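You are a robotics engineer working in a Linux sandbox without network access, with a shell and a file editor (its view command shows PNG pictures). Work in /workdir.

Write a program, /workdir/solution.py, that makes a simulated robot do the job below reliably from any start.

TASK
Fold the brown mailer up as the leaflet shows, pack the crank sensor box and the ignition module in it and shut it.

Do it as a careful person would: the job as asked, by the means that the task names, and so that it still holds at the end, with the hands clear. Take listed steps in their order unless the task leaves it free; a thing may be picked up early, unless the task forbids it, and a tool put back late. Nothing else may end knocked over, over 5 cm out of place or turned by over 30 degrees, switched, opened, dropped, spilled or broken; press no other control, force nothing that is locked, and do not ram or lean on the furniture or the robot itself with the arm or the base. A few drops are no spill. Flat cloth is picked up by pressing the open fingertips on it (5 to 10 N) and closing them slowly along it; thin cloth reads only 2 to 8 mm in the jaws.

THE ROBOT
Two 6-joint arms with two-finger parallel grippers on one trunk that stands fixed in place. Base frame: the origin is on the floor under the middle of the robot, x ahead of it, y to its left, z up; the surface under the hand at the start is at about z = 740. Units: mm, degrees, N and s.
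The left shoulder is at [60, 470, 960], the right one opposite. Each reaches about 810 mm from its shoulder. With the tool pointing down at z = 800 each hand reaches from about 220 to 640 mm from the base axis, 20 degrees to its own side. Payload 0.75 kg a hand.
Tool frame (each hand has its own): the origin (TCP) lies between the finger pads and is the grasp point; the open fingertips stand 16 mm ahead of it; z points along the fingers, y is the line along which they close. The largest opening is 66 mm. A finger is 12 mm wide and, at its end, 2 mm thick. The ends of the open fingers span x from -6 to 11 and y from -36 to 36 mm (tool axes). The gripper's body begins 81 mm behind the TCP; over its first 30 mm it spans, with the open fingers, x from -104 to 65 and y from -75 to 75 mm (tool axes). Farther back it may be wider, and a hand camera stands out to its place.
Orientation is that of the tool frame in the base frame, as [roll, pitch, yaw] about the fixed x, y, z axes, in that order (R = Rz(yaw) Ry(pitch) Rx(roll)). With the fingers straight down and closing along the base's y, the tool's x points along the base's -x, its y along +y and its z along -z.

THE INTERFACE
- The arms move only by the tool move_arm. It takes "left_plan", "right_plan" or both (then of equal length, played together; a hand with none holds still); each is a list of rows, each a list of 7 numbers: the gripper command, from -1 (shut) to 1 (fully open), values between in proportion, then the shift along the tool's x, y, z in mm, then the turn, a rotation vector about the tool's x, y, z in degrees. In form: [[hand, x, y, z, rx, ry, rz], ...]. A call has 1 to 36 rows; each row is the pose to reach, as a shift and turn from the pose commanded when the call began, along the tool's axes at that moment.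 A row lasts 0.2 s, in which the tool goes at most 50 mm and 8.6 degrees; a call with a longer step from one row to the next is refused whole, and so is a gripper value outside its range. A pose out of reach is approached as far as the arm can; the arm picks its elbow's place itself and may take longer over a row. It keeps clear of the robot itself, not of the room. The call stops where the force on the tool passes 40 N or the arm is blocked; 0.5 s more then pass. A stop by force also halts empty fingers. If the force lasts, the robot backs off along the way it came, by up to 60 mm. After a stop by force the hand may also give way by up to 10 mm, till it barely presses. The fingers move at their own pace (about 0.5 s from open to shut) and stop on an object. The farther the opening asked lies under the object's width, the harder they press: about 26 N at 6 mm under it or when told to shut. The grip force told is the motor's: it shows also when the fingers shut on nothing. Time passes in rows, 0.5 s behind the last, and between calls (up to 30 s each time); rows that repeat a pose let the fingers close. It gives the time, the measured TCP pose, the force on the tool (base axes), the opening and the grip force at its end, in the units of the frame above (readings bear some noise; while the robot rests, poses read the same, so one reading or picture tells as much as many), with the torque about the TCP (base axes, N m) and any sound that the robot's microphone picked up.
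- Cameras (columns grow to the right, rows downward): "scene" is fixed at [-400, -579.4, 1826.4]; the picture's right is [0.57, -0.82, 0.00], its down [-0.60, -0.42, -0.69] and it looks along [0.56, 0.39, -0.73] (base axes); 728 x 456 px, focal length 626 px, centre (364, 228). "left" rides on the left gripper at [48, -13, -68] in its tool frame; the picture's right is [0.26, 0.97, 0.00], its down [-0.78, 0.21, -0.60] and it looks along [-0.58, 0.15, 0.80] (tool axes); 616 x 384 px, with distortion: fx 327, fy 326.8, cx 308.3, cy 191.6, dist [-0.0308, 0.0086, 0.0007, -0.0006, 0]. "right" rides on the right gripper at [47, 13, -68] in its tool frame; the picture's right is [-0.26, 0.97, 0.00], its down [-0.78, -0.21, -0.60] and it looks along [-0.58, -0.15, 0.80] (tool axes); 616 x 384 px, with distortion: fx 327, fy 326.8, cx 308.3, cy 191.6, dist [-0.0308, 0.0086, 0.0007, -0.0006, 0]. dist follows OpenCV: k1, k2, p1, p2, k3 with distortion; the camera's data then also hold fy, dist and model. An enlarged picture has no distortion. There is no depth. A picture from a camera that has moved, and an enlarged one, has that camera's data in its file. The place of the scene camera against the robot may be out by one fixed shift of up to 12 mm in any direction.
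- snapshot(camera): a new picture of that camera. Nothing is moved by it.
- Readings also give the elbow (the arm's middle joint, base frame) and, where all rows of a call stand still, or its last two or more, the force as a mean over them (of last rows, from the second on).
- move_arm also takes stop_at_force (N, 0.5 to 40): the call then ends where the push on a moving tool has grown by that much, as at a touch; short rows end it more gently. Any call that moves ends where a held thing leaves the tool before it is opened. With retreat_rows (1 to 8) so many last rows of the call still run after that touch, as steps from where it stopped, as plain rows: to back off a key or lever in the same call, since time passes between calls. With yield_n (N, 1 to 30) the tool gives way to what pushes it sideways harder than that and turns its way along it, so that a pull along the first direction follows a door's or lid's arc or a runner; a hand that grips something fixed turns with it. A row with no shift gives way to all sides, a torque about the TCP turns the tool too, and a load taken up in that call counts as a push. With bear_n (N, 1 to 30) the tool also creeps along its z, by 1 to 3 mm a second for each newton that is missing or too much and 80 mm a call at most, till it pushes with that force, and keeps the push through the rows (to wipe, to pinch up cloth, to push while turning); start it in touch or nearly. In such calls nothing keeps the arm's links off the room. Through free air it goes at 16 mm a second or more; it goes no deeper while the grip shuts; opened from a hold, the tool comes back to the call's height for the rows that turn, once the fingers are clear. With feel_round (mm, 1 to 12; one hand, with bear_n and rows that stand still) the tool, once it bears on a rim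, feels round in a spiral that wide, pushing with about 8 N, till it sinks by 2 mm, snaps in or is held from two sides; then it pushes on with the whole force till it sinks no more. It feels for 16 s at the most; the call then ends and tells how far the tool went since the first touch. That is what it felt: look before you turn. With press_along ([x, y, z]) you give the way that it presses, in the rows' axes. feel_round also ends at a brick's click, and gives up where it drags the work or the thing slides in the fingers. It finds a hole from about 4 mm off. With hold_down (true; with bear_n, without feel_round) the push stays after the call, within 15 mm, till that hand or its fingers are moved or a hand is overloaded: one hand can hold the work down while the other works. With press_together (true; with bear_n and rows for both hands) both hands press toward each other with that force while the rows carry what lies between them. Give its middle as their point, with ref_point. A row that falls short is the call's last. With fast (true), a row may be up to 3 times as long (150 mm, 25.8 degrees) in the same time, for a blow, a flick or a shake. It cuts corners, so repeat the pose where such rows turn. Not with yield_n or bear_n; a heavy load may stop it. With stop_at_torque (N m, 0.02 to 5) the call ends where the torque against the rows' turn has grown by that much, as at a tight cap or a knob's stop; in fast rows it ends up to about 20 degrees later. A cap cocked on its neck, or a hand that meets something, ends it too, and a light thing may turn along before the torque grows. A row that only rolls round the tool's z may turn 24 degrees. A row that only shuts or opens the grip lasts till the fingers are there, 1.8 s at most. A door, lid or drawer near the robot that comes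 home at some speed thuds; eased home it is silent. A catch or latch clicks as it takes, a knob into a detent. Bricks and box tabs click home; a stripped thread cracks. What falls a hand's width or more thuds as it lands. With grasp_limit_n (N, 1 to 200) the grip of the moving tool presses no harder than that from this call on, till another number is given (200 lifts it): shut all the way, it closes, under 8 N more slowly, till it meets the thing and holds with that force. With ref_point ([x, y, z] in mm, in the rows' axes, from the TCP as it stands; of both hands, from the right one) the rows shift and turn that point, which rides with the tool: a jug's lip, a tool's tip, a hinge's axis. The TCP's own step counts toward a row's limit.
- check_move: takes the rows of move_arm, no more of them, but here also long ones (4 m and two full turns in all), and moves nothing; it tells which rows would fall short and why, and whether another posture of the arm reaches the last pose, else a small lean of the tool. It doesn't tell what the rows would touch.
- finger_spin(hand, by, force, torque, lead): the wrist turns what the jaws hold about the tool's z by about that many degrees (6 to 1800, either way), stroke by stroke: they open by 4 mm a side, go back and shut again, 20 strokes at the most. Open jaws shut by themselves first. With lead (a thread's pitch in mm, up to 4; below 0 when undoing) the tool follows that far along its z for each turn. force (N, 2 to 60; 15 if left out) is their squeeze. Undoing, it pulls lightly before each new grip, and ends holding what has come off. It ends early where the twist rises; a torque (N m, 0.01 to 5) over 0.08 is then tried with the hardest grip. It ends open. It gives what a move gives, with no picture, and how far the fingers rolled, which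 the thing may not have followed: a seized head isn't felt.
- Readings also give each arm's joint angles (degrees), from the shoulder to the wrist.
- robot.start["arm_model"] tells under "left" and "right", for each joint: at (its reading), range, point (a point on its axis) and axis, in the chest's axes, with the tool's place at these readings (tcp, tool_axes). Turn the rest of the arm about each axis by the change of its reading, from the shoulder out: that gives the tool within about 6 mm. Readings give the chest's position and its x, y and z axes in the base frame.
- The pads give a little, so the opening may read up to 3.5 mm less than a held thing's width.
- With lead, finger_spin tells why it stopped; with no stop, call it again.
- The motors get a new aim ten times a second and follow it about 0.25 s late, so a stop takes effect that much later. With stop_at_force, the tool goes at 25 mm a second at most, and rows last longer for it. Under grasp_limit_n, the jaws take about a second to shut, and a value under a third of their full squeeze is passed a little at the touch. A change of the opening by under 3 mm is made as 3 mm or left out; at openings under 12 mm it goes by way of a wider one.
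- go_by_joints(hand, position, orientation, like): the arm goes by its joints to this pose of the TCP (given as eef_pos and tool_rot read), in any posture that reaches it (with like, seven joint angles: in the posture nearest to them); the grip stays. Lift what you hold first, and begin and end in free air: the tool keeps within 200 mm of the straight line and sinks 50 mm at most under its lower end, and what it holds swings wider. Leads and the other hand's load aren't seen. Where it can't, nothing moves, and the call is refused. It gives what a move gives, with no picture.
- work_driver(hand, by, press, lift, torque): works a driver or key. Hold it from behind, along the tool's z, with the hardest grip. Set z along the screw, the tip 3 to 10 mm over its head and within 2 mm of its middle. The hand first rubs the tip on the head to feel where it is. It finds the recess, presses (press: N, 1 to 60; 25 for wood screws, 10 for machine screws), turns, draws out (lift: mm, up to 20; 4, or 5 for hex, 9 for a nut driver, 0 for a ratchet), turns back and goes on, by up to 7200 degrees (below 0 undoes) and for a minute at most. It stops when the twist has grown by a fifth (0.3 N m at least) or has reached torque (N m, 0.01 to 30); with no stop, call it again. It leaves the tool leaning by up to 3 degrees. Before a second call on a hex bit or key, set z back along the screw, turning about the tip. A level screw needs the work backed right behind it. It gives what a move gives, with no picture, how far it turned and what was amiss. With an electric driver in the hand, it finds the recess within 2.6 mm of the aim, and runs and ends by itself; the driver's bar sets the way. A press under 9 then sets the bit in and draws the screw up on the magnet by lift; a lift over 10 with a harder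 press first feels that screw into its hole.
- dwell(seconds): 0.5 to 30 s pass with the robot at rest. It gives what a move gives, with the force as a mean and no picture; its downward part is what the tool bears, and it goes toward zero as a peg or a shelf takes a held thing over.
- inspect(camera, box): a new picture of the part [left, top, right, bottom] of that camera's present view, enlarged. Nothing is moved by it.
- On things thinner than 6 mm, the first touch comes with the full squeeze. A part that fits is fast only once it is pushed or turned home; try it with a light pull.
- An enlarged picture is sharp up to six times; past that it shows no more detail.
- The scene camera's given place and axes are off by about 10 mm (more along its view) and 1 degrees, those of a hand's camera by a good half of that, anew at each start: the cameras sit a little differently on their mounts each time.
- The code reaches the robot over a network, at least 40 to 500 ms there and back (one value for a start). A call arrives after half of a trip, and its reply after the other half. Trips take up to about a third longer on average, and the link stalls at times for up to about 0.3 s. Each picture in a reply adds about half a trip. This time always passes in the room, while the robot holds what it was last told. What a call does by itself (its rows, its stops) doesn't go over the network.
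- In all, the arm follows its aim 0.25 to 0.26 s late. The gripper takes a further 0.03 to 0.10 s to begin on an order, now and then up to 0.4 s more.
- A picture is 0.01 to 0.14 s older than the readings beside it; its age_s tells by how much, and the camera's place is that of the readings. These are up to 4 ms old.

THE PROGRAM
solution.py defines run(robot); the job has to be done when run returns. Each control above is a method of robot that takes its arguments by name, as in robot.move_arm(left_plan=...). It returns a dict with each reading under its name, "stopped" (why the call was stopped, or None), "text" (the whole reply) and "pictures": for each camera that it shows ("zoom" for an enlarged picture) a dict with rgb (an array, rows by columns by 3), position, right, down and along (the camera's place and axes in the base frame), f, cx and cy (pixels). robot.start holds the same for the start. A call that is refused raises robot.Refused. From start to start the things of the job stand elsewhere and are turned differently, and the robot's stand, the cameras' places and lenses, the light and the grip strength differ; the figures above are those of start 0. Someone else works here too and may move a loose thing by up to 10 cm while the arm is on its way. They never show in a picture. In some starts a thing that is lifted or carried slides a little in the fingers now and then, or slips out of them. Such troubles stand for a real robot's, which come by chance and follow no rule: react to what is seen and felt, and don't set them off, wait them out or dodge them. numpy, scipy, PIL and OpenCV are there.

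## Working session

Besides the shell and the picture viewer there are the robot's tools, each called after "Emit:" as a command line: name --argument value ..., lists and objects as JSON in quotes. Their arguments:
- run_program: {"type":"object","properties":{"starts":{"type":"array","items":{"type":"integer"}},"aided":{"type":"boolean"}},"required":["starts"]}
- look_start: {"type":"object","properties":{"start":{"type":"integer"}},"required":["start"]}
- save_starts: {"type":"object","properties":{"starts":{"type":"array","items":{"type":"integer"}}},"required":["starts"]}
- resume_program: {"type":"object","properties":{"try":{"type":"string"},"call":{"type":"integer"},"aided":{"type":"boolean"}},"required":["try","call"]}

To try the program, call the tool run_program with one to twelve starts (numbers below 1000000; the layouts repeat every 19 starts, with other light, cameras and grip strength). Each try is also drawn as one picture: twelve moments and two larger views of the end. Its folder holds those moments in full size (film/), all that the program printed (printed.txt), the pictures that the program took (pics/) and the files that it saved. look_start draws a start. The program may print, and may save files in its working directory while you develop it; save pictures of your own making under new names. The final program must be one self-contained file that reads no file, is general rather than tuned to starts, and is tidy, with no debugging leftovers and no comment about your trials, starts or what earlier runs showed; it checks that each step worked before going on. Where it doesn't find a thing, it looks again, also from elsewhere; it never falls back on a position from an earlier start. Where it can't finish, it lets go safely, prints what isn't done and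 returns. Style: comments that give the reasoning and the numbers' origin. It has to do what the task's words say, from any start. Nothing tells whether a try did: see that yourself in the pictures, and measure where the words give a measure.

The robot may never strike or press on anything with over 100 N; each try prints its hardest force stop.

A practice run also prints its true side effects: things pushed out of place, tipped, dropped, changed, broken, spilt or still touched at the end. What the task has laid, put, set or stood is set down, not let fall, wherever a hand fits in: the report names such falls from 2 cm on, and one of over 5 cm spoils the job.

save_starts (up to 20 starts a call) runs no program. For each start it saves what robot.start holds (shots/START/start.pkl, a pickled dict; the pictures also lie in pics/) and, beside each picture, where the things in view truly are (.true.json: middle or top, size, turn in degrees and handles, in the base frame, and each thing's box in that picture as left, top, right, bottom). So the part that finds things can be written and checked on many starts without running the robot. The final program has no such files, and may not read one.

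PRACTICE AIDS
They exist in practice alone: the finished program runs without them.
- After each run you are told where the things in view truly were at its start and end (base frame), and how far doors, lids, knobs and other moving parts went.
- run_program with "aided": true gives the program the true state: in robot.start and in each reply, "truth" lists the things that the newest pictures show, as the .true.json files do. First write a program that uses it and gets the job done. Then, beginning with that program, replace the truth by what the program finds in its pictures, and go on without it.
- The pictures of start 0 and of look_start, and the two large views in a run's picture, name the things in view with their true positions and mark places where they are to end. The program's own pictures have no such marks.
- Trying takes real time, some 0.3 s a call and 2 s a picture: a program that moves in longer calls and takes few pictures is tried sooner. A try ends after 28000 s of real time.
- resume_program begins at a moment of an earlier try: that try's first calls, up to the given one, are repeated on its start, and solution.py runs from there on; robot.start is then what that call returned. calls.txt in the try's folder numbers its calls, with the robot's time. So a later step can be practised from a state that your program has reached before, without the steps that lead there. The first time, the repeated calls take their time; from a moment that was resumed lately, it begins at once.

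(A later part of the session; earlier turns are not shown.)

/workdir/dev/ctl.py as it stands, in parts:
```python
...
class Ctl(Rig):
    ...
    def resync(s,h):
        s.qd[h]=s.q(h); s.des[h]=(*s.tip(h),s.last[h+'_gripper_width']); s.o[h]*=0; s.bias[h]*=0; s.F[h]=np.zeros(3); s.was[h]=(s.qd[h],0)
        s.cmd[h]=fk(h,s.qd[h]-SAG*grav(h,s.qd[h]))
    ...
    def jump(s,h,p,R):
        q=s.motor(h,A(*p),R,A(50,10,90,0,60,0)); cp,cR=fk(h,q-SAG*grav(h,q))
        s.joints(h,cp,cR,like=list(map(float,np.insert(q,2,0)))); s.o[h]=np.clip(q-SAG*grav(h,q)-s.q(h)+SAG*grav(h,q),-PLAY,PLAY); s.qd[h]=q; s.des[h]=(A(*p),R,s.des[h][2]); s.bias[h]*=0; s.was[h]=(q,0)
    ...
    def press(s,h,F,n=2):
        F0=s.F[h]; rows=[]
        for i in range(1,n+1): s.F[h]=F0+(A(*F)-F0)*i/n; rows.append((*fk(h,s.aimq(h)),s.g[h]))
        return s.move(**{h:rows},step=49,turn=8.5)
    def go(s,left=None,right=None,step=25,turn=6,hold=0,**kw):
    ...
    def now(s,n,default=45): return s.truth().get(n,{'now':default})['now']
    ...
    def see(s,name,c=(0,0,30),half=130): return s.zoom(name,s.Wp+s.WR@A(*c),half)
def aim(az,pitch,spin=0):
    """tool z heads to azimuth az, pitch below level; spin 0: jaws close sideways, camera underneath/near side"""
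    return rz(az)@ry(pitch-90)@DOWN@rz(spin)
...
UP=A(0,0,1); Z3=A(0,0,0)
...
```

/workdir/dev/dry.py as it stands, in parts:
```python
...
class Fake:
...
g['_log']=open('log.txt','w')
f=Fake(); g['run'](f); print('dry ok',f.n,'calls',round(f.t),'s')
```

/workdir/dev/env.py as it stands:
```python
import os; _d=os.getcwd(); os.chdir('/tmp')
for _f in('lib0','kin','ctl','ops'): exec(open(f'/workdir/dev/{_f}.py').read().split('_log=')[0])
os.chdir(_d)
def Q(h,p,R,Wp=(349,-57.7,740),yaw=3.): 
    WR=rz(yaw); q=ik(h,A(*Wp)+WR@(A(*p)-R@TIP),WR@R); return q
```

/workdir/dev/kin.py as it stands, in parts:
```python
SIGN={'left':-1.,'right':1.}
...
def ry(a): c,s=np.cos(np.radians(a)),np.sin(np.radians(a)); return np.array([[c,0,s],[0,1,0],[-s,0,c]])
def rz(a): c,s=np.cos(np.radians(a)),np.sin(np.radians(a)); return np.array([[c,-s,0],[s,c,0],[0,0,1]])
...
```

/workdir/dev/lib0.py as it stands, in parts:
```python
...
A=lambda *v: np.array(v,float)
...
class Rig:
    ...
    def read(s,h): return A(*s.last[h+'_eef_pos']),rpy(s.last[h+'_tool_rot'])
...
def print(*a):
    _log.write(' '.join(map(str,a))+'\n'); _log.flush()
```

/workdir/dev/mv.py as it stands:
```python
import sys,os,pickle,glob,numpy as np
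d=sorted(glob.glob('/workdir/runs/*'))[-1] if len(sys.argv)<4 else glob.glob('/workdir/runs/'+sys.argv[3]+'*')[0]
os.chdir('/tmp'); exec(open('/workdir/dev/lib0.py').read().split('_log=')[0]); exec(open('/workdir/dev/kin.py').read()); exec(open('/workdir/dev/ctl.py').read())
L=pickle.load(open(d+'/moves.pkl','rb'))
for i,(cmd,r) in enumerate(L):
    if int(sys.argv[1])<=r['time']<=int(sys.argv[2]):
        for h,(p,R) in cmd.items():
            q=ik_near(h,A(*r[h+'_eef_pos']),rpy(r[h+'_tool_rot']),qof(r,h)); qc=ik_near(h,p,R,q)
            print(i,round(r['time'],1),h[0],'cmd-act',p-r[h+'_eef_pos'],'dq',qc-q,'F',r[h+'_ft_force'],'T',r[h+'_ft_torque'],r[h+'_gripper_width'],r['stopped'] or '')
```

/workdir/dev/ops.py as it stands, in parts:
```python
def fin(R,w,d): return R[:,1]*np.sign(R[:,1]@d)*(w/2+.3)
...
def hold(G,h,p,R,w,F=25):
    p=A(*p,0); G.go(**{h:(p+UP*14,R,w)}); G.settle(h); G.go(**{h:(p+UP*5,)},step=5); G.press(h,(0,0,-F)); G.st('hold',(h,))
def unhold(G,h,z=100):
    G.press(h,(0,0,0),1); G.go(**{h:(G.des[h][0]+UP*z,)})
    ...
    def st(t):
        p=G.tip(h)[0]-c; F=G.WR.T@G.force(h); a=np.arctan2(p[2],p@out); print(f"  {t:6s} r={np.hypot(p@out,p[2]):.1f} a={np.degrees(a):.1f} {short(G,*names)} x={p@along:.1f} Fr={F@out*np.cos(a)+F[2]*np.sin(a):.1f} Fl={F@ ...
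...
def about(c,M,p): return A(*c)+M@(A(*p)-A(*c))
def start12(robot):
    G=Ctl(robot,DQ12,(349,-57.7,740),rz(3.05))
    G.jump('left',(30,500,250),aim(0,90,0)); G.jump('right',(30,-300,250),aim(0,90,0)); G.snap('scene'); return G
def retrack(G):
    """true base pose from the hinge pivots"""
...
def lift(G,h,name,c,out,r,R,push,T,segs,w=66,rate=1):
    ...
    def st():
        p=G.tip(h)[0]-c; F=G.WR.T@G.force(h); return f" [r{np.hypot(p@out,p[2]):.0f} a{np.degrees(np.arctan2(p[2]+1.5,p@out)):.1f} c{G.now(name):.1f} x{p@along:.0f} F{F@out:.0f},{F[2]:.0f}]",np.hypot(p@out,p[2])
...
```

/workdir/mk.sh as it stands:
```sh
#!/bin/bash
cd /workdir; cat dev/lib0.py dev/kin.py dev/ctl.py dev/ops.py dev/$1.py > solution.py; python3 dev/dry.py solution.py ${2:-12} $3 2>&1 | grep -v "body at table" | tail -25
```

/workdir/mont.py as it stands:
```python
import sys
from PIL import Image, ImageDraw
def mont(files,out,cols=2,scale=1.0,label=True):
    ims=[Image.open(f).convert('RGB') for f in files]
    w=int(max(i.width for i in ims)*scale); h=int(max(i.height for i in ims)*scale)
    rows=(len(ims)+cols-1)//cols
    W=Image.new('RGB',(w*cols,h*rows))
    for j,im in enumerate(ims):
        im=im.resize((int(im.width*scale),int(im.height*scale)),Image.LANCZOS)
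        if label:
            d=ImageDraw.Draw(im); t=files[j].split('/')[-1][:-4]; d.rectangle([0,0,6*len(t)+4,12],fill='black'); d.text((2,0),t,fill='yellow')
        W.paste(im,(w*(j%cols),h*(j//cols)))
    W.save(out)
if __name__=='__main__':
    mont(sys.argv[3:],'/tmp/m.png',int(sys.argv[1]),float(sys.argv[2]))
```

```bash
cd /workdir; cd $(ls -d runs/* | tail -1); cat log.txt
```

```text
cat: log.txt: No such file or directory
```

```bash
cd /workdir; sed -i '$d' dev/ops.py; ./mk.sh e11
```

```text
dry ok 50 calls 91 s
```

Emit:
run_program --starts '[12]' --aided true

```text
start 12: the program ran to its end; ended at 102 s after 63 calls; force stops 0; side effects: pk box left side is still touched; pk box left roll is still touched; picture: runs/023_start12/film.png
truly, at the start (base frame, mm): brown mailer middle [349.0, -58.0, 741.0], turned -87.0 degrees; crank sensor box middle [336.0, -364.0, 749.0], turned 153.0 degrees; brown mailer inside top [353.0, -57.0, 743.0], turned -87.0 degrees; ignition module middle [399.0, 300.0, 748.0], turned -128.0 degrees; brown mailer left wall top middle [340.0, 102.0, 742.0], turned to -0.0 degrees (shut 90.0, open 0.0); brown mailer left outer wall middle [342.0, 67.0, 742.0], turned to -0.0 degrees (shut 90.0, open 0.0); brown mailer left inner wall middle [338.0, 136.0, 742.0], turned to -0.0 degrees (shut 90.0, open 0.0); brown mailer left front ear middle [259.0, 51.0, 742.0], turned to -0.0 degrees (shut 90.0, open 0.0); brown mailer left back ear middle [427.0, 60.0, 741.0], turned to 0.0 degrees (shut 90.0, open 0.0); brown mailer front wall middle [264.0, -62.0, 741.0], turned to 0.0 degrees (shut 90.0, open 0.0); brown mailer back wall middle [434.0, -53.0, 741.0], turned to -0.0 degrees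 (shut 90.0, open 0.0); brown mailer left lid wing middle [513.0, 57.0, 741.0], turned to 0.0 degrees (shut 90.0, open 0.0); brown mailer right inner wall middle [359.0, -252.0, 741.0], turned to -0.0 degrees (shut 90.0, open 0.0); brown mailer right wall top middle [358.0, -217.0, 741.0], turned to -0.0 degrees (shut 90.0, open 0.0); brown mailer right outer wall middle [356.0, -183.0, 741.0], turned to -0.0 degrees (shut 90.0, open 0.0); brown mailer right front ear middle [271.0, -176.0, 741.0], turned to -0.0 degrees (shut 90.0, open 0.0)
truly, at the end (base frame, mm): brown mailer middle [347.0, -56.0, 742.0], turned -87.0 degrees; crank sensor box middle [336.0, -364.0, 749.0], turned 153.0 degrees; brown mailer inside top [351.0, -56.0, 743.0], turned -87.0 degrees; ignition module middle [399.0, 300.0, 748.0], turned -128.0 degrees; brown mailer left wall top middle [339.0, 104.0, 742.0], turned to 1.7 degrees (shut 90.0, open 0.0); brown mailer left inner wall middle [337.0, 138.0, 743.0], turned to -0.0 degrees (shut 90.0, open 0.0); brown mailer left outer wall middle [341.0, 69.0, 741.0], turned to -0.1 degrees (shut 90.0, open 0.0); brown mailer left back ear middle [403.0, 61.0, 771.0], turned to -1.4 degrees (shut 90.0, open 0.0); brown mailer right lid wing middle [409.0, -156.0, 855.0], turned to 21.9 degrees (shut 90.0, open 0.0); brown mailer left front ear middle [258.0, 53.0, 747.0], turned to 0.9 degrees (shut 90.0, open 0.0); brown mailer right back ear middle [415.0, -166.0, 771.0], turned to -1.4 degrees (shut 90.0, open 0.0); brown mailer left lid wing middle [407.0, 53.0, 855.0], turned to 0.1 degrees (shut 90.0, open 0.0); brown mailer right wall top middle [356.0, -215.0, 742.0], turned to 0.0 degrees (shut 90.0, open 0.0); brown mailer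 right inner wall middle [358.0, -250.0, 742.0], turned to 0.0 degrees (shut 90.0, open 0.0); brown mailer right outer wall middle [354.0, -181.0, 742.0], turned to 0.0 degrees (shut 90.0, open 0.0); brown mailer back wall middle [409.0, -53.0, 772.0], turned to 76.8 degrees (shut 90.0, open 0.0)
truly, parts that move: brown mailer left wall top turns from 90 (shut) to 0 (open) degrees: -0 at the start, -0 to 1.8 on the way, 1.7 at the end; brown mailer left outer wall turns from 90 (shut) to 0 (open) degrees: -0 at the start, -0.1 to 2.7 on the way, -0.1 at the end; brown mailer left inner wall turns from 90 (shut) to 0 (open) degrees: -0 at the start, -0 to -0 on the way, -0 at the end; brown mailer left front ear turns from 90 (shut) to 0 (open) degrees: -0 at the start, -0 to 0.9 on the way, 0.9 at the end; brown mailer left back ear turns from 90 (shut) to 0 (open) degrees: 0 at the start, -9.2 to 0.1 on the way, -1.4 at the end; brown mailer front wall turns from 90 (shut) to 0 (open) degrees: 0 at the start, 0 to 51.8 on the way, 21.5 at the end; brown mailer back wall turns from 90 (shut) to 0 (open) degrees: -0 at the start, -0 to 83.5 on the way, 76.8 at the end; brown mailer left lid wing turns from 90 (shut) to 0 (open) degrees: 0 at the start, 0 to 0.1 on the way, 0.1 at the end
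```

```bash
cd /workdir; cd $(ls -d runs/* | tail -1); cat log.txt
```

```text
hold      t=12 | L [174.8  29.1   6.1] e=[-0.2 -0.9  1.1] F=[ 2. -3. 23.] w=66 B[-1  1  2]/-0/0
right lid wing push 18  [r50 a-0.2 c0.1 x-1 F8,-0] [r50 a25.9 c24.0 x0 F13,1] [r50 a43.8 c41.5 x0 F13,7] rest 16.9 B[0
fork      t=37 | R [181.7 -89.5  30.8] e=[0.7 0.8 0.5] F=[-4. -1.  2.] w=66 B[0 2 2]/-0/0 RLW=17
   extra {'left hand out of reach, approached as far as the arm can': "row 2 (row 2: the arm would meet the robot's body; short by 11.0 mm and 1.0 degrees)"}
hold      t=47 | L [-89.2   0.8   2.7] e=[-1.2  0.8 -2.3] F=[-1.  1. 18.] w=66 B[0 1 2]/-0/0 RLW=17
rise      t=50 | L [-89.2   0.7   2.8] e=[-1.2  0.7 -2.2] F=[-2.  2. 19.] w=66 | R [ 135.9 -100.3  144.7] e=[ 2.  -3.1 -5.5] F=[ 5.  1. -4.] w=66 B[-4  1 21]/-0/21 BW=8 FW=20 LOW=1 L=3 RLW=30 ROW=1 TF=-1
rise      t=53 | L [-89.2   0.7   2.9] e=[-1.2  0.7 -2.1] F=[-2.  3. 18.] w=65 | R [  33.  -102.4  227.8] e=[ 5.4 -2.6 -1.9] F=[ 4. -1. -2.] w=66 B[-21   1  45]/-0/52 BW=8 FW=52 LOW=1 L=4 RLW=32 ROW=1 TF=-1
back      t=56 | L [-89.    0.8   2.8] e=[-1.   0.8 -2.2] F=[-0.  2. 18.] w=66 | R [148.  -97.4 129.7] e=[-0.1 -0.4  0.2] F=[-4. -0.  1.] w=66 B[-4  1 22]/-0/22 BW=1 FW=22 LOW=1 L=2 RLW=20 ROW=1 TF=-1
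unheld    t=58 | R [148.1 -97.4 129.4] e=[ 0.  -0.5 -0.1] F=[-4. -1.  1.] w=66 B[-4  1 22]/-0/21 BW=1 FW=22 LOW=1 L=1 RLW=20 ROW=1 TF=-1
down      t=61 | R [181.  -85.4  33.6] e=[-0.   1.9  1.4] F=[-5. -2.  2.] w=66 B[-2  4  2]/-0/0 FW=22 LOW=1 L=1 RLW=19 ROW=1 TF=-1
  retrack [-1.8  3.8  0. ] 0.1
hold      t=70 | L [-9.2 48.   6.2] e=[ 0.8 -2.   1.2] F=[ 1. -4. 23.] w=66 B[ 1 -1  1]/-0/0 FW=22 LOW=1 L=1 RLW=19 TF=-1
bw        t=72 | L [-9.2 48.   6.2] e=[ 0.8 -2.   1.2] F=[-0. -3. 24.] w=66 | R [ 133.3 -101.4  106.2] e=[ 2.2 -3.5 -5.5] F=[ 5. -1. -4.] w=66 B[ 1 -1  1]/-0/0 BW=26 FW=22 LOW=1 L=8 RLW=38 TF=-1
bw        t=75 | L [-9.2 48.   6.2] e=[ 0.8 -2.   1.2] F=[-1. -1. 23.] w=66 | R [   4.2 -108.4  128.5] e=[ 7.9 -4.2 -0.4] F=[ 4. -1. -2.] w=66 B[ 1 -1  1]/-0/0 BW=84 FW=22 LOW=1 L=8 RLW=44
bw back   t=78 | L [-9.2 48.   6.2] e=[ 0.8 -2.   1.2] F=[-0. -2. 23.] w=66 | R [131.7 -97.5 112.5] e=[0.6 0.3 0.8] F=[-4.  0.  0.] w=66 B[ 1 -1  1]/-0/0 BW=38 FW=22 LOW=1 L=1 RLW=22 TF=-1
hold      t=87 | L [  1.7 148.6   6.1] e=[ 1.7 -1.4  1.1] F=[-0. -4. 23.] w=66 B[ 1 -2  2]/-0/0 BW=35 FW=22 RLW=22
bw2       t=92 | L [  1.7 148.6   6. ] e=[ 1.7 -1.4  1. ] F=[-0. -1. 27.] w=66 | R [ 41.9 -95.1 126.9] e=[ 6.5 -3.1 -0.2] F=[ 4.  0. -0.] w=0 B[ 1 -2  9]/-0/4 LBE=-2 LOW=3 LWT=2 L=4 RLW=32 TF=-1
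bw2       t=94 | L [  1.7 148.6   6. ] e=[ 1.7 -1.4  1. ] F=[ 0. -3. 26.] w=66 | R [-36.1 -92.3  88.1] e=[ 4.9 -0.3  2.3] F=[ 3. -1. -1.] w=0 B[ 1 -2  2]/-0/0 LBE=-1 LFE=1 LWT=2 L=5 RLW=28
bw2       t=96 | L [  1.7 148.7   6. ] e=[ 1.7 -1.3  1. ] F=[ 0. -2. 26.] w=66 | R [-58.1 -94.6  34.2] e=[12.3 -2.6  7.2] F=[ 1. -6. 14.] w=0 B[ 1 -2  2]/-0/0 LBE=-9 LFE=1 LWT=2 L=38 RBE=-8 RLW=43
bw2 back  t=101 | L [  1.7 148.7   6. ] e=[ 1.7 -1.3  1. ] F=[-0. -1. 28.] w=66 | R [100.3 -91.2 119.5] e=[-0.4  0.8 -0.1] F=[-3.  0.  1.] w=0 B[ 0 -2  2]/-0/0 BW=77 LBE=-1 LFE=1 LWT=2 L=17 RBE=-1 RLW=22 TF=-1
  retrack [-0.1 -2.   0. ] -0.0
```

```bash
cd /workdir; cat >> dev/ops.py <<'E'
I=np.interp
def lower(tip,R,w=66,d=-UP): return (A(*tip)-fin(R,w,d),R,w)
def drag(G,h,cx,cy,yaw):
    p,R,w=G.des[h]; M=G.WR.T@rz(yaw); G.press(h,(0,0,-14),1)
    G.go(**{h:(G.WR.T@(A(cx,cy,740)-G.Wp)+M@p,M@R)},step=10,turn=3); retrack(G)
FC=A(-54,0,1.5); BC=A(54,0,1.5)
def stage1(G):
    h='right'; R=aim(90,80,90)
    G.jump('left',(150,60,120),aim(-55,50,0)); G.jump('right',(181,-150,120),R)
    hold(G,'left',(175,30),aim(-55,50,0),66,28)
    if not lift(G,h,'right lid wing',(181,-82,1.5),-Y,53.5,R,18,4,(60,),rate=1.7): return
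    G.go(right=[lower((181,-160,25),aim(90,60,90)),lower((181,-150,8),aim(90,32,90)),lower((181,-135,2),aim(90,30,90)),lower((181,-102,2),aim(90,30,90))],step=15)
    unhold(G,'left',40); Rh=aim(-90,90,90); G.go(left=((60,40,50),aim(-70,70,40))); G.go(left=((-35,40,30),Rh)); hold(G,'left',(-35,40),Rh,66,22)
    F=lambda a,r=181: lower(about(BC,ry(-a),(r,I(a,[0,20],[-102,-92]),3)),aim(90,I(a,[0,15,40],[30,15,8]),90-.85*a),66,ry(-a)@-UP)
    G.go(right=[F(a) for a in(2,5,10,20,30,40,50,60,70,80)],step=15); G.st('bw')
    G.go(right=[F(a) for a in(70,60,50,40,30)],step=20); G.go(right=(G.des[h][0]-Y*70,)); G.st('bw rest',(h,))
    drag(G,'left',390,0,0); unhold(G,'left',30)
    b=G.now('back wall')+1; hold(G,'left',(-88,0),Rh,66,22)
    def F(a,y=-95): return lower(about(FC,ry(-a),about(BC,ry(-b),(181,y,1))),aim(90,8,90-.85*(a+b)),66,ry(-a-b)@-UP)
    G.go(right=[F(-3,-170),F(-3)])
    G.go(right=[F(a) for a in(0,5,10,20,30,40,50,60,66)],step=15); G.st('rise')
    G.go(right=[F(a) for a in(55,45,35,27)],step=20); unhold(G,'left',60); G.st('unheld',(h,))
    G.go(right=[F(a) for a in(20,10,5,0,-4)],step=15); G.go(right=F(-4,-170)); G.st('down',(h,)); retrack(G)
def frontwall(G,tops=(172,)):
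    h='right'; hold(G,'left',(36,40),aim(-90,90,90),66,25)
    def F(a,r=48,off=2): return lower(about(FC,ry(a),(-54-r,-20,-off+1.5)),aim(60,I(a,[30,100,150],[36,40,55]),90))
    a=G.now('front wall'); R=aim(60,36,90)
    G.go(right=[lower((-110,-120,110),aim(70,50,90)),lower((-128,-60,25),R),lower((-122,-55,8),R),lower((-102,-20,5),R)])
    for top in tops:
        G.go(right=[F(a) for a in np.linspace(a,top,14)],step=15); G.st('fw',(h,)); a=top/2-12
        G.go(right=[F(b) for b in np.linspace(top,a,8)],step=15); G.st('fw rest',(h,))
    G.go(right=(G.des[h][0]+A(-5,-40,70),)); unhold(G,'left',80); retrack(G)
def backwall(G,tops=(172,)):
    h='right'; Rh=aim(-90,50,0); G.go(left=((0,150,90),Rh)); hold(G,'left',(0,150),Rh,66,28)
    def P(a,y=None,r=None):
        g=np.radians(I(a,[40,60,115,150],[0,8,35,55])); n=ry(-a)@-UP; z=-n*np.sin(g)+Y*np.cos(g)
        R=aim(np.degrees(np.arctan2(z[1],z[0])),max(5,np.degrees(np.arcsin(-z[2]))),35)
        return (about(BC,ry(-a),(54+(r or I(a,[112,142],[127,50])),y or I(a,[95,115,142],[-90,-75,-55]),-1)),R,0)
    a=G.now('back wall')-8; G.go(right=[(A(0,-190,130),),P(a,-170),P(a)])
    for top in tops:
        for seg in(np.linspace(a,112,8),np.linspace(116,142,8),np.linspace(146,top,5)): G.go(right=[P(a) for a in seg],step=15); G.st('bw2',(h,))
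        a=top/2-15; G.go(right=[P(b,-55,50) for b in np.linspace(top,100,7)]+[P(a,-80,80)],step=15); G.st('bw2 rest',(h,))
    G.go(right=P(a,-170)); unhold(G,'left',60); retrack(G)
E
cat > dev/e14.py <<'E'
def run(robot):
    G=start12(robot); stage1(G); frontwall(G,(150,170,185,195)); backwall(G,(170,185)); G.see('end',(0,0,80),200)
E
python3 - <<'E'
s=open('/workdir/dev/dry.py').read()
s=s.replace("f=Fake();","def _rt(G):\n    pass\ndef _drag(G,h,cx,cy,yaw):\n    p,R,w=G.des[h]; G.Wp=A(cx,cy,740); G.WR=rz(yaw); G.go(**{h:(p,R)},step=500)\n    for k in SIGN: G.resync(k)\n_now=g['Ctl'].now\ng['retrack']=_rt; g['drag']=_drag; g['Ctl'].now=lambda s,n,default=45: {'back wall':35,'front wall':28}.get(n,20)\nf=Fake();")
open('/workdir/dev/dry.py','w').write(s)
E
./mk.sh e14
```

```text
Traceback (most recent call last):
  File "/workdir/dev/dry.py", line 62, in <module>
    f=Fake(); g['run'](f); print('dry ok',f.n,'calls',round(f.t),'s')
              ~~~~~~~~^^^
  File "solution.py", line 313, in run
    G=start12(robot); stage1(G); frontwall(G,(150,170,185,195)); backwall(G,(170,185)); G.see('end',(0,0,80),200)
                                 ~~~~~~~~~^^^^^^^^^^^^^^^^^^^^^
  File "solution.py", line 296, in frontwall
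    G.go(right=[lower((-110,-120,110),aim(70,50,90)),lower((-128,-60,25),R),lower((-122,-55,8),R),lower((-102,-20,5),R)])
    ~~~~^^^^^^^^^^^^^^^^^^^^^^^^^^^^^^^^^^^^^^^^^^^^^^^^^^^^^^^^^^^^^^^^^^^^^^^^^^^^^^^^^^^^^^^^^^^^^^^^^^^^^^^^^^^^^^^^^
  File "solution.py", line 175, in go
    f=j/k; s.F[h]=FF[h][0]*(1-f)+FF[h][1]*f; q=s.motor(h,a[0]+f*(b[0]-a[0]),a[1]@rotv(w*f),s.qd[h])
                                               ~~~~~~~^^^^^^^^^^^^^^^^^^^^^^^^^^^^^^^^^^^^^^^^^^^^^
  File "solution.py", line 148, in motor
    if q is None or np.any(q<QLO) or np.any(q>QHI): raise ValueError(f'out of reach {h} {p} {q}')
                                                    ^^^^^^^^^^^^^^^^^^^^^^^^^^^^^^^^^^^^^^^^^^^^^
ValueError: out of reach right [-114.   -56.3   71.8] [ 61.9  21.5 131.9 179.2  23.9 -89.8]
```

```bash
cd /workdir; python3 - <<'E'
s=open('/workdir/dev/ops.py').read()
s=s.replace("hold(G,'left',(36,40),aim(-90,90,90),66,25)","hold(G,'left',(36,55),aim(-90,90,90),66,25)")
s=s.replace("(-54-r,-20,-off+1.5)),aim(60,I(a,[30,100,150],[36,40,55]),90))","(-54-r,-45,-off+1.5)),aim(10,I(a,[30,100],[54,60]),90))")
s=s.replace("R=aim(60,36,90)\n    G.go(right=[lower((-110,-120,110),aim(70,50,90)),lower((-128,-60,25),R),lower((-122,-55,8),R),lower((-102,-20,5),R)])","R=aim(10,54,90); G.go(right=(G.des[h][0]+A(0,-20,50),))\n    G.jump(h,*lower((-110,-70,120),aim(10,70,90))[:2]); G.go(right=[lower((-119,-45,40),R),lower((-117,-45,8),R),lower((-102,-45,5),R)])")
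s=s.replace("G.go(right=(G.des[h][0]+A(-5,-40,70),)); unhold(G,'left',80)","G.go(right=(G.des[h][0]+A(0,0,70),)); unhold(G,'left',80)")
s=s.replace("G.go(right=[(A(0,-190,130),),P(a,-170),P(a)])","G.jump(h,A(60,-200,130),P(a)[1]); G.go(right=[P(a,-170),P(a)])")
s=s.replace("drag(G,'left',390,0,0)","drag(G,'left',400,0,0)")
open('/workdir/dev/ops.py','w').write(s)
E
./mk.sh e14
```

```text
Traceback (most recent call last):
  File "/workdir/dev/dry.py", line 62, in <module>
    f=Fake(); g['run'](f); print('dry ok',f.n,'calls',round(f.t),'s')
              ~~~~~~~~^^^
  File "solution.py", line 313, in run
    G=start12(robot); stage1(G); frontwall(G,(150,170,185,195)); backwall(G,(170,185)); G.see('end',(0,0,80),200)
                                 ~~~~~~~~~^^^^^^^^^^^^^^^^^^^^^
  File "solution.py", line 296, in frontwall
    G.jump(h,*lower((-110,-70,120),aim(10,70,90))[:2]); G.go(right=[lower((-119,-45,40),R),lower((-117,-45,8),R),lower((-102,-45,5),R)])
                                                        ~~~~^^^^^^^^^^^^^^^^^^^^^^^^^^^^^^^^^^^^^^^^^^^^^^^^^^^^^^^^^^^^^^^^^^^^^^^^^^^^
  File "solution.py", line 175, in go
    f=j/k; s.F[h]=FF[h][0]*(1-f)+FF[h][1]*f; q=s.motor(h,a[0]+f*(b[0]-a[0]),a[1]@rotv(w*f),s.qd[h])
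                                               ~~~~~~~^^^^^^^^^^^^^^^^^^^^^^^^^^^^^^^^^^^^^^^^^^^^^
  File "solution.py", line 148, in motor
    if q is None or np.any(q<QLO) or np.any(q>QHI): raise ValueError(f'out of reach {h} {p} {q}')
                                                    ^^^^^^^^^^^^^^^^^^^^^^^^^^^^^^^^^^^^^^^^^^^^^
ValueError: out of reach right [-89.1 -46.4  77.5] [  70.9   28.5  102.   -44.1   41.7 -177.4]
```

```bash
cd /workdir; python3 - <<'E'
exec(open('/workdir/dev/env.py').read())
W=dict(Wp=(400,0,740),yaw=0)
for sp in(90,-90): print(sp,Q('left',(36,55,0),aim(-90,90,sp),**W),Q('left',(-88,0,0),aim(-90,90,sp),**W))
for az in(0,10,20,30):
  for sp in(90,-90): print(az,sp,Q('right',(-80,-45,25),aim(az,54,sp),**W),Q('right',(-30,-45,70),aim(az,60,sp),**W),Q('right',(20,-45,25),aim(az,60,sp),**W))
E
```

```text
90 [  48.1   56.4   57.3   -0.    66.3 -131.9] [  62.1   50.8   68.6   -0.    60.6 -117.9]
-90 [47.6 57.5 55.1 -0.  67.4 47.6] [61.5 51.4 67.4 -0.  61.2 61.5]
0 90 [  72.5   38.8   97.4  -52.4   45.  -158.8] [ 64.4  35.4  89.9 -37.7  47.5 178.7] [ 59.1  44.2  82.9 -38.7  43.3 175.6]
0 -90 [ 72.7  39.6  95.7 -51.6  45.7  20.3] [ 64.7  36.3  88.1 -37.3  48.3  -1.7] [ 59.5  45.1  81.1 -38.1  44.2  -4.9]
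10 90 [  71.2   36.3  102.9  -58.5   37.2 -161.7] [ 63.1  33.   94.4 -38.3  40.1 170.2] [ 57.7  42.   87.6 -39.2  35.8 167.1]
10 -90 [ 71.7  37.  101.3 -57.5  37.8  17.4] [ 63.6  33.8  92.9 -37.9  40.9 -10. ] [ 58.3  42.7  86.1 -38.6  36.7 -13.2]
20 90 [  69.4   34.1  107.5  -65.6   29.4 -164.1] [ 61.4  31.   98.2 -37.3  33.1 159.9] [ 56.   40.2  91.2 -37.6  28.8 156.2]
20 -90 [ 70.   34.7 106.2 -64.3  30.   14.9] [ 62.1  31.6  97.  -37.   33.9 -20. ] [ 56.6  40.8  90.1 -37.2  29.6 -23.8]
30 90 [  67.1   32.4  111.2  -73.9   21.6 -165.9] [ 59.3  29.5 101.  -33.1  26.6 146.2] [ 53.9  39.   93.8 -31.9  22.5 140.9]
30 -90 [ 67.8  32.9 110.2 -72.3  22.2  13.1] [ 60.1  30.  100.1 -33.1  27.3 -33.2] [ 54.7  39.3  93.  -32.   23.2 -38.4]
```

```bash
cd /workdir; python3 - <<'E'
s=open('/workdir/dev/ops.py').read()
s=s.replace("hold(G,'left',(36,55),aim(-90,90,90),66,25)","G.jump('left',(20,55,80),aim(-90,90,-90)); hold(G,'left',(36,55),aim(-90,90,-90),66,25)")
s=s.replace("[54,60]),90))","[54,60]),-90))").replace("R=aim(10,54,90)","R=aim(10,54,-90)").replace("aim(10,70,90)","aim(10,70,-90)").replace("(-35,40","(-20,40")
s=s.replace("G.go(left=((0,150,90),Rh))","G.jump('left',(0,170,90),Rh)")
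open('/workdir/dev/ops.py','w').write(s)
E
./mk.sh e14
```

```text
!! call 50: hands near (np.float64(17.0), (np.int64(55), np.int64(5)))
!! call 51: hands near (np.float64(11.0), (np.int64(40), np.int64(9)))
!! call 52: hands near (np.float64(20.0), (np.int64(55), np.int64(5)))
!! call 53: hands near (np.float64(8.0), (np.int64(54), np.int64(12)))
!! call 54: hands near (np.float64(21.0), (np.int64(55), np.int64(5)))
!! call 55: hands near (np.float64(8.0), (np.int64(54), np.int64(12)))
!! call 64: right body low 738.6624502025437
!! call 65: right body low 738.649551440411
Traceback (most recent call last):
  File "/workdir/dev/dry.py", line 62, in <module>
    f=Fake(); g['run'](f); print('dry ok',f.n,'calls',round(f.t),'s')
              ~~~~~~~~^^^
  File "solution.py", line 313, in run
    G=start12(robot); stage1(G); frontwall(G,(150,170,185,195)); backwall(G,(170,185)); G.see('end',(0,0,80),200)
                                                                 ~~~~~~~~^^^^^^^^^^^^^
  File "solution.py", line 310, in backwall
    a=top/2-15; G.go(right=[P(b,-55,50) for b in np.linspace(top,100,7)]+[P(a,-80,80)],step=15); G.st('bw2 rest',(h,))
                ~~~~^^^^^^^^^^^^^^^^^^^^^^^^^^^^^^^^^^^^^^^^^^^^^^^^^^^^^^^^^^^^^^^^^^^^^^^^^^^
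  File "solution.py", line 175, in go
    f=j/k; s.F[h]=FF[h][0]*(1-f)+FF[h][1]*f; q=s.motor(h,a[0]+f*(b[0]-a[0]),a[1]@rotv(w*f),s.qd[h])
                                               ~~~~~~~^^^^^^^^^^^^^^^^^^^^^^^^^^^^^^^^^^^^^^^^^^^^^
  File "solution.py", line 148, in motor
    if q is None or np.any(q<QLO) or np.any(q>QHI): raise ValueError(f'out of reach {h} {p} {q}')
                                                    ^^^^^^^^^^^^^^^^^^^^^^^^^^^^^^^^^^^^^^^^^^^^^
ValueError: out of reach right [ 47.8 -55.   51.2] [ 24.8  71.1  57.6  84.5  88.8 -93.8]
```

```bash
cd /workdir; python3 - <<'E'
s=open('/workdir/dev/ops.py').read()
s=s.replace("(36,55)","(36,58)").replace("(-54-r,-45,","(-54-r,-58,").replace("aim(10,","aim(0,").replace(",-45,",",-58,")
s=s.replace("R=aim(np.degrees(np.arctan2(z[1],z[0])),max(5,np.degrees(np.arcsin(-z[2]))),35)","R=aim(I(a,[50,100,140,170],[90,105,105,90]),I(a,[60,100,150],[8,25,58]),35)")
open('/workdir/dev/ops.py','w').write(s)
E
./mk.sh e14
```

```text
!! call 47: right stand [176.4 -36.8 838.1]
!! call 48: hands near (np.float64(20.0), (np.int64(55), np.int64(12)))
!! call 49: hands near (np.float64(20.0), (np.int64(55), np.int64(12)))
!! call 50: hands near (np.float64(21.0), (np.int64(55), np.int64(12)))
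!! call 51: hands near (np.float64(21.0), (np.int64(55), np.int64(12)))
!! call 52: hands near (np.float64(20.0), (np.int64(55), np.int64(12)))
!! call 53: hands near (np.float64(22.0), (np.int64(99), np.int64(85)))
!! call 54: hands near (np.float64(20.0), (np.int64(55), np.int64(12)))
!! call 55: hands near (np.float64(22.0), (np.int64(99), np.int64(85)))
dry ok 76 calls 156 s
```

Emit:
run_program --starts '[12]' --aided true

```text
start 12: the program ran to its end; ended at 164 s after 91 calls; force stops 0; side effects: none; picture: runs/024_start12/film.png
truly, at the start (base frame, mm): brown mailer middle [349.0, -58.0, 741.0], turned -87.0 degrees; crank sensor box middle [336.0, -364.0, 749.0], turned 153.0 degrees; brown mailer inside top [353.0, -57.0, 743.0], turned -87.0 degrees; ignition module middle [399.0, 300.0, 748.0], turned -128.0 degrees; brown mailer left wall top middle [340.0, 102.0, 742.0], turned to -0.0 degrees (shut 90.0, open 0.0); brown mailer left outer wall middle [342.0, 67.0, 742.0], turned to -0.0 degrees (shut 90.0, open 0.0); brown mailer left inner wall middle [338.0, 136.0, 742.0], turned to -0.0 degrees (shut 90.0, open 0.0); brown mailer left front ear middle [259.0, 51.0, 742.0], turned to -0.0 degrees (shut 90.0, open 0.0); brown mailer left back ear middle [427.0, 60.0, 741.0], turned to 0.0 degrees (shut 90.0, open 0.0); brown mailer front wall middle [264.0, -62.0, 741.0], turned to 0.0 degrees (shut 90.0, open 0.0); brown mailer back wall middle [434.0, -53.0, 741.0], turned to -0.0 degrees (shut 90.0, open 0.0); brown mailer left lid wing middle [513.0, 57.0, 741.0], turned to 0.0 degrees (shut 90.0, open 0.0); brown mailer right inner wall middle [359.0, -252.0, 741.0], turned to -0.0 degrees (shut 90.0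, open 0.0); brown mailer right wall top middle [358.0, -217.0, 741.0], turned to -0.0 degrees (shut 90.0, open 0.0); brown mailer right outer wall middle [356.0, -183.0, 741.0], turned to -0.0 degrees (shut 90.0, open 0.0); brown mailer right front ear middle [271.0, -176.0, 741.0], turned to -0.0 degrees (shut 90.0, open 0.0)
truly, at the end (base frame, mm): brown mailer middle [377.0, -21.0, 742.0], turned -95.0 degrees; crank sensor box middle [336.0, -364.0, 749.0], turned 153.0 degrees; brown mailer inside top [381.0, -21.0, 743.0], turned -95.0 degrees; ignition module middle [399.0, 300.0, 748.0], turned -128.0 degrees; brown mailer left wall top middle [391.0, 138.0, 742.0], turned to 0.2 degrees (shut 90.0, open 0.0); brown mailer right lid wing middle [438.0, -131.0, 856.0], turned to 16.7 degrees (shut 90.0, open 0.0); brown mailer left inner wall middle [394.0, 172.0, 742.0], turned to -0.0 degrees (shut 90.0, open 0.0); brown mailer left outer wall middle [388.0, 104.0, 742.0], turned to -0.0 degrees (shut 90.0, open 0.0); brown mailer left back ear middle [448.0, 87.0, 771.0], turned to -1.2 degrees (shut 90.0, open 0.0); brown mailer left lid wing middle [464.0, 77.0, 855.0], turned to 0.1 degrees (shut 90.0, open 0.0); brown mailer left front ear middle [303.0, 100.0, 742.0], turned to 1.1 degrees (shut 90.0, open 0.0); brown mailer right back ear middle [427.0, -140.0, 771.0], turned to -1.2 degrees (shut 90.0, open 0.0); brown mailer right inner wall middle [359.0, -214.0, 742.0], turned to 0.0 degrees (shut 90.0, open 0.0); brown mailer right wall top middle [362.0, -180.0, 742.0], turned to 0.0 degrees (shut 90.0, open 0.0); brown mailer right outer wall middle [365.0, -145.0, 742.0], turned to 0.0 degrees (shut 90.0, open 0.0); brown mailer back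 wall middle [437.0, -26.0, 772.0], turned to 77.6 degrees (shut 90.0, open 0.0)
truly, parts that move: brown mailer left wall top turns from 90 (shut) to 0 (open) degrees: -0 at the start, -0 to 1.8 on the way, 0.2 at the end; brown mailer left outer wall turns from 90 (shut) to 0 (open) degrees: -0 at the start, -0.1 to 0.3 on the way, -0 at the end; brown mailer left inner wall turns from 90 (shut) to 0 (open) degrees: -0 at the start, -0 to -0 on the way, -0 at the end; brown mailer left front ear turns from 90 (shut) to 0 (open) degrees: -0 at the start, -0 to 1.1 on the way, 1.1 at the end; brown mailer left back ear turns from 90 (shut) to 0 (open) degrees: 0 at the start, -5.9 to 0.1 on the way, -1.2 at the end; brown mailer front wall turns from 90 (shut) to 0 (open) degrees: 0 at the start, 0 to 0 on the way, 0 at the end; brown mailer back wall turns from 90 (shut) to 0 (open) degrees: -0 at the start, -0 to 139.3 on the way, 77.6 at the end; brown mailer left lid wing turns from 90 (shut) to 0 (open) degrees: 0 at the start, 0 to 0.1 on the way, 0.1 at the end
```

```bash
cd /workdir; cd $(ls -d runs/* | tail -1); cat log.txt
```

```text
hold      t=14 | L [176.7  30.    5.7] e=[ 1.7 -0.   0.7] F=[ 2. -1. 29.] w=66 B[0 0 2]/-0/0
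right lid wing push 18  [r51 a0.5 c0.1 x-1 F11,1] [r50 a39.8 c37.4 x1 F15,8] rest 14.2 B[0
hold      t=47 | L [-19.9  41.    2.5] e=[ 0.1  1.  -2.5] F=[-1.  4. 20.] w=66 B[0 1 1]/-0/0 RLW=16
bw        t=51 | L [-19.9  40.9   2.5] e=[ 0.1  0.9 -2.5] F=[-2.  4. 21.] w=66 | R [ 51.4 -97.7 135. ] e=[ 7.7 -7.5 -4.1] F=[ 5. -1. -4.] w=66 B[0 1 1]/-0/0 BW=69 L=8 RLW=32 TF=-1
bw rest   t=55 | R [ 150.  -159.3   91.4] e=[ 1.1 -3.  -4.4] F=[ 5.  1. -2.] w=66 B[0 1 1]/-0/0 BW=28 RLW=16
  retrack [32.2 39.8  0. ] -6.7
hold      t=67 | L [-88.7   0.    2.6] e=[-0.7  0.  -2.4] F=[ 2. -1. 20.] w=66 B[2 1 1]/-0/0 BW=24 RLW=16
rise      t=74 | L [-88.6   0.    2.6] e=[-0.6  0.  -2.4] F=[ 2. -1. 22.] w=66 | R [-43.4 -95.2 233. ] e=[ 2.1 -1.2 -1.1] F=[ 2.  1. -2.] w=66 B[2 1 1]/-0/0 BW=20
unheld    t=79 | R [ 97.3 -92.6 172.1] e=[ 0.7 -0.9 -2.3] F=[-3. -1.  0.] w=66 B[2 1 2]/-0/0 BW=20 L=-2 RLW=16 TF=-1
down      t=83 | R [ 163.  -168.9   66.5] e=[ 1.4 -3.3 -4.9] F=[ 3.  0. -3.] w=66 B[ 2 -3 10]/-0/9 BW=20 L=-1 RLW=11
  retrack [ 2.2 -2.9  0. ] -0.0
hold      t=92 | L [36.6 58.5  2.7] e=[ 0.6  0.5 -2.3] F=[ 2. -3. 23.] w=66 B[-1  0  2]/-0/0 BW=21 RLW=11
   extra {'right hand out of reach, approached as far as the arm can': "row 4 (row 4: the arm would meet the robot's body; short by 19.0 mm and 1.0 degrees)"}
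   extra {'right hand out of reach, approached as far as the arm can': "row 1 (row 1: the arm would meet the robot's body; short by 6.0 mm and 1.0 degrees)"}
fw        t=98 | R [-93.2 -56.3  65.1] e=[-108.6    1.7   21.2] F=[-0. -1.  6.] w=66 B[-1  0  2]/-0/0 BW=21
   extra {'right hand out of reach, approached as far as the arm can': "row 5 (row 5: the arm would meet the robot's body; short by 7.0 mm and 0.0 degrees)"}
fw rest   t=100 | R [-117.7  -62.1   78. ] e=[-68.   -4.1  16.4] F=[ 4.  4. -1.] w=65 B[-1  0  2]/-0/0 BW=21
fw        t=104 | R [-54.1 -59.8  51.3] e=[-75.9  -1.8  22.9] F=[-2. -3.  1.] w=66 B[-1  0  2]/-0/0 BW=21
fw rest   t=106 | R [-119.6  -56.4   86.2] e=[-77.8   1.6  21.6] F=[ 0.  2. -1.] w=66 B[-1  0  2]/-0/0 BW=21
fw        t=109 | R [-51.6 -58.8  39.3] e=[-74.4  -0.8  23.3] F=[-1. -3.  1.] w=66 B[-1  0  1]/-0/0 BW=21
fw rest   t=112 | R [-113.3  -57.1   86.1] e=[-77.7   0.9  20.1] F=[-0.  4. -1.] w=66 B[-1  0  1]/-0/0 BW=21
fw        t=115 | R [-53.4 -59.   31.3] e=[-75.1  -1.   23.6] F=[-1. -3.  1.] w=66 B[-1  0  1]/-0/0 BW=21
fw rest   t=117 | R [-110.2  -57.1   87.7] e=[-78.9   0.9  21.2] F=[ 1.  2. -1.] w=66 B[-1  0  1]/-0/0 BW=21
  retrack [-1.   0.4  0. ] 0.0
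hold      t=130 | L [  1.2 150.    6. ] e=[ 1.2 -0.   1. ] F=[ 3. -3. 28.] w=66 B[ 1 -1  2]/-0/0 BW=21
bw2       t=142 | R [ 13.  -78.6 119.9] e=[ 4.3 -1.3 -0.3] F=[ 5. -0. -2.] w=0 B[ 1 -1  2]/-0/0 BW=110 LBE=-1 LFE=1 LWT=2 L=5 RLW=17
bw2       t=144 | R [ 24.4 -56.5  39.8] e=[ 8.3 -1.5  5.6] F=[ 1. -3.  4.] w=0 B[ 1 -1  2]/-0/0 BW=135 LBE=-1 LFE=1 LWT=2 L=2 RBE=-1 RLW=17
bw2       t=146 | R [ 31.1 -58.7  29.7] e=[25.9 -3.7 17.1] F=[9. 1. 5.] w=0 B[ 1 -1  2]/-0/0 BW=139 LBE=-5 LFE=1 LWT=2 L=2 RBE=-5 RLW=17
bw2 rest  t=149 | R [ 84.9 -80.2  76.9] e=[ 1.2 -0.2  1. ] F=[ 1. -1.  2.] w=0 B[ 1 -1  2]/-0/0 BW=74 LBE=-1 LFE=1 LWT=2 L=1 RBE=-1 RLW=17
bw2       t=152 | R [ 10.2 -78.6 119.4] e=[ 1.5 -1.4 -0.8] F=[ 3.  1. -2.] w=0 B[ 1 -1  2]/-0/0 BW=113 LBE=-1 LFE=1 LWT=2 L=2 RBE=-1 RLW=17
bw2       t=154 | R [ 23.5 -55.7  39.5] e=[ 7.3 -0.7  5.3] F=[ 0. -2.  4.] w=0 B[ 1 -1  2]/-0/0 BW=136 LBE=-2 LFE=1 LWT=2 L=2 RBE=-2 RLW=17
bw2       t=156 | R [ 35.3 -57.3  19.9] e=[31.3 -2.3 20.3] F=[ 8. -1. 12.] w=0 B[-5 -2  1]/-1/0 BW=139 LBE=-6 LFE=1 L=2 RBE=-6 RLW=17
bw2 rest  t=160 | R [ 74.4 -81.   78.3] e=[ 0.6 -1.  -0.8] F=[ 3.  2. -3.] w=0 B[-5 -2  2]/-1/0 BW=78 LBE=-1 LFE=1 L=1 RBE=-1 RLW=17
  retrack [-3.3 -2.5  0. ] -1.5
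```

```bash
cd /workdir; ls runs/024_start12/film; cat runs/024_start12/calls.txt | sed -n 26,48p | cut -c1-150; python3 dev/mv.py 55 84 | cut -c1-150; python3 mont.py 2 1 runs/024_start12/film/0[4-7]*
```

```text
00_0s.png
01_8s.png
02_28s.png
03_41s.png
04_54s.png
05_65s.png
06_87s.png
07_98s.png
08_109s.png
09_124s.png
10_149s.png
11_164s.png
26 43.8 s move_arm
27 44.9 s move_arm
28 45.9 s move_arm
29 46.9 s move_arm
30 51.4 s move_arm
31 54.0 s move_arm
32 55.2 s move_arm
33 56.0 s move_arm
34 58.3 s move_arm
35 59.1 s move_arm
36 60.1 s move_arm
37 61.8 s move_arm
38 62.9 s move_arm
39 63.9 s move_arm
40 64.9 s move_arm
41 66.0 s move_arm
42 67.0 s move_arm
43 68.7 s move_arm
44 73.7 s move_arm
45 76.5 s move_arm
46 77.3 s move_arm
47 78.6 s move_arm
48 81.4 s move_arm
26 55.2 r cmd-act [ 3.   0.7 18.8] dq [ 0.  -2.2  0.1  0.1  0.3 -0.1] F [4.5, 1.0, -2.4] T [0.0, 0.05, -0.05] 66.0 
27 56.0 l cmd-act [-1.2 -4.3  5.4] dq [ 0.3 -0.4 -0.3 -0.  -0.1 -0.1] F [-2.7, 4.5, 5.6] T [-0.16, -0.02, 0.05] 66.0 
28 58.3 l cmd-act [14.7 11.7  1.6] dq [-1.9 -0.3  0.2 -0.3  0.1 -0.8] F [-0.1, -6.4, 9.9] T [0.3, 0.08, 0.13] 65.6 
29 59.1 l cmd-act [ 5.6 -9.1 20.1] dq [ 0.1 -1.7 -0.8  0.1 -0.1 -0.5] F [0.3, -0.1, -1.9] T [-0.01, 0.02, 0.03] 66.0 
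30 60.1 l cmd-act [ 5.5 -9.  24.7] dq [ 0.1 -2.1 -1.1  0.1  0.4 -0.3] F [0.1, 0.3, -2.0] T [-0.02, -0.05, 0.0] 66.0 
31 61.8 l cmd-act [ 0.8 -8.4  8.7] dq [ 0.3 -0.4 -1.  -0.  -0.2  0.6] F [-1.7, 3.3, 1.4] T [0.05, -0.02, -0.05] 66.0 
32 62.9 l cmd-act [-1.1 -5.9  6.6] dq [ 0.3 -0.5 -0.4  0.3 -0.2  0.4] F [-1.9, 3.2, 0.9] T [-0.03, 0.0, -0.01] 66.0 
33 63.9 l cmd-act [ 0.9 -8.7 17.9] dq [ 0.3 -1.8 -0.2  0.  -0.3  0.2] F [0.6, -1.2, -1.8] T [0.05, -0.01, 0.01] 66.0 
34 64.9 l cmd-act [ 1.7 -9.  18.9] dq [ 0.3 -1.9 -0.2 -0.1 -0.4  0.1] F [0.2, 0.4, -0.9] T [-0.05, 0.03, -0.01] 66.0 
35 66.0 l cmd-act [-0.7 -3.9  5.9] dq [ 0.3 -0.5 -0.2 -0.1 -0.   0.1] F [0.6, 0.1, 1.6] T [-0.03, 0.0, -0.04] 66.0 
36 67.0 l cmd-act [ -7.8   8.9 -18. ] dq [ 0.2  1.5  1.   0.3 -0.1  0.1] F [1.5, -0.9, 19.9] T [0.31, -0.04, -0.02] 65.8 
37 68.7 r cmd-act [ 5.5  1.9 10. ] dq [ 0.1 -0.4 -1.   0.6  0.1  0.1] F [-4.2, -1.8, 1.9] T [0.02, -0.03, 0.05] 66.0 
38 73.7 r cmd-act [-2.7  2.  10.2] dq [ 0.6 -1.4  0.1  0.6 -0.1 -0.6] F [2.5, 1.2, -1.7] T [0.04, 0.05, 0.06] 66.0 
39 76.5 r cmd-act [ 5.2 -0.1  9.5] dq [-0.2 -0.4 -1.   0.1  0.2  0.5] F [-3.3, 0.2, 1.5] T [-0.05, -0.04, -0.06] 66.0 
40 77.3 l cmd-act [  4.1 -11.7  22.2] dq [ 0.1 -1.8 -1.2  0.1  0.1 -0.1] F [1.0, -1.5, -1.5] T [-0.05, -0.02, -0.05] 66.0 
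41 78.6 l cmd-act [ 2.9 -8.7 24.2] dq [ 0.1 -2.2 -0.8  0.1  0.  -0.1] F [-0.9, -0.4, -0.8] T [-0.02, -0.05, 0.0] 66.0 
42 81.4 r cmd-act [ 5.7 -0.8  9.6] dq [-0.3 -0.5 -0.8  0.2  0.3  0.4] F [-5.0, -2.2, 2.7] T [-0.06, -0.03, 0.03] 66.0 
43 82.7 r cmd-act [ 3.9  1.1 20.3] dq [ 0.  -2.2  0.1  0.   0.4 -0.4] F [3.1, 0.1, -3.2] T [-0.05, 0.02, -0.04] 66.0 
```

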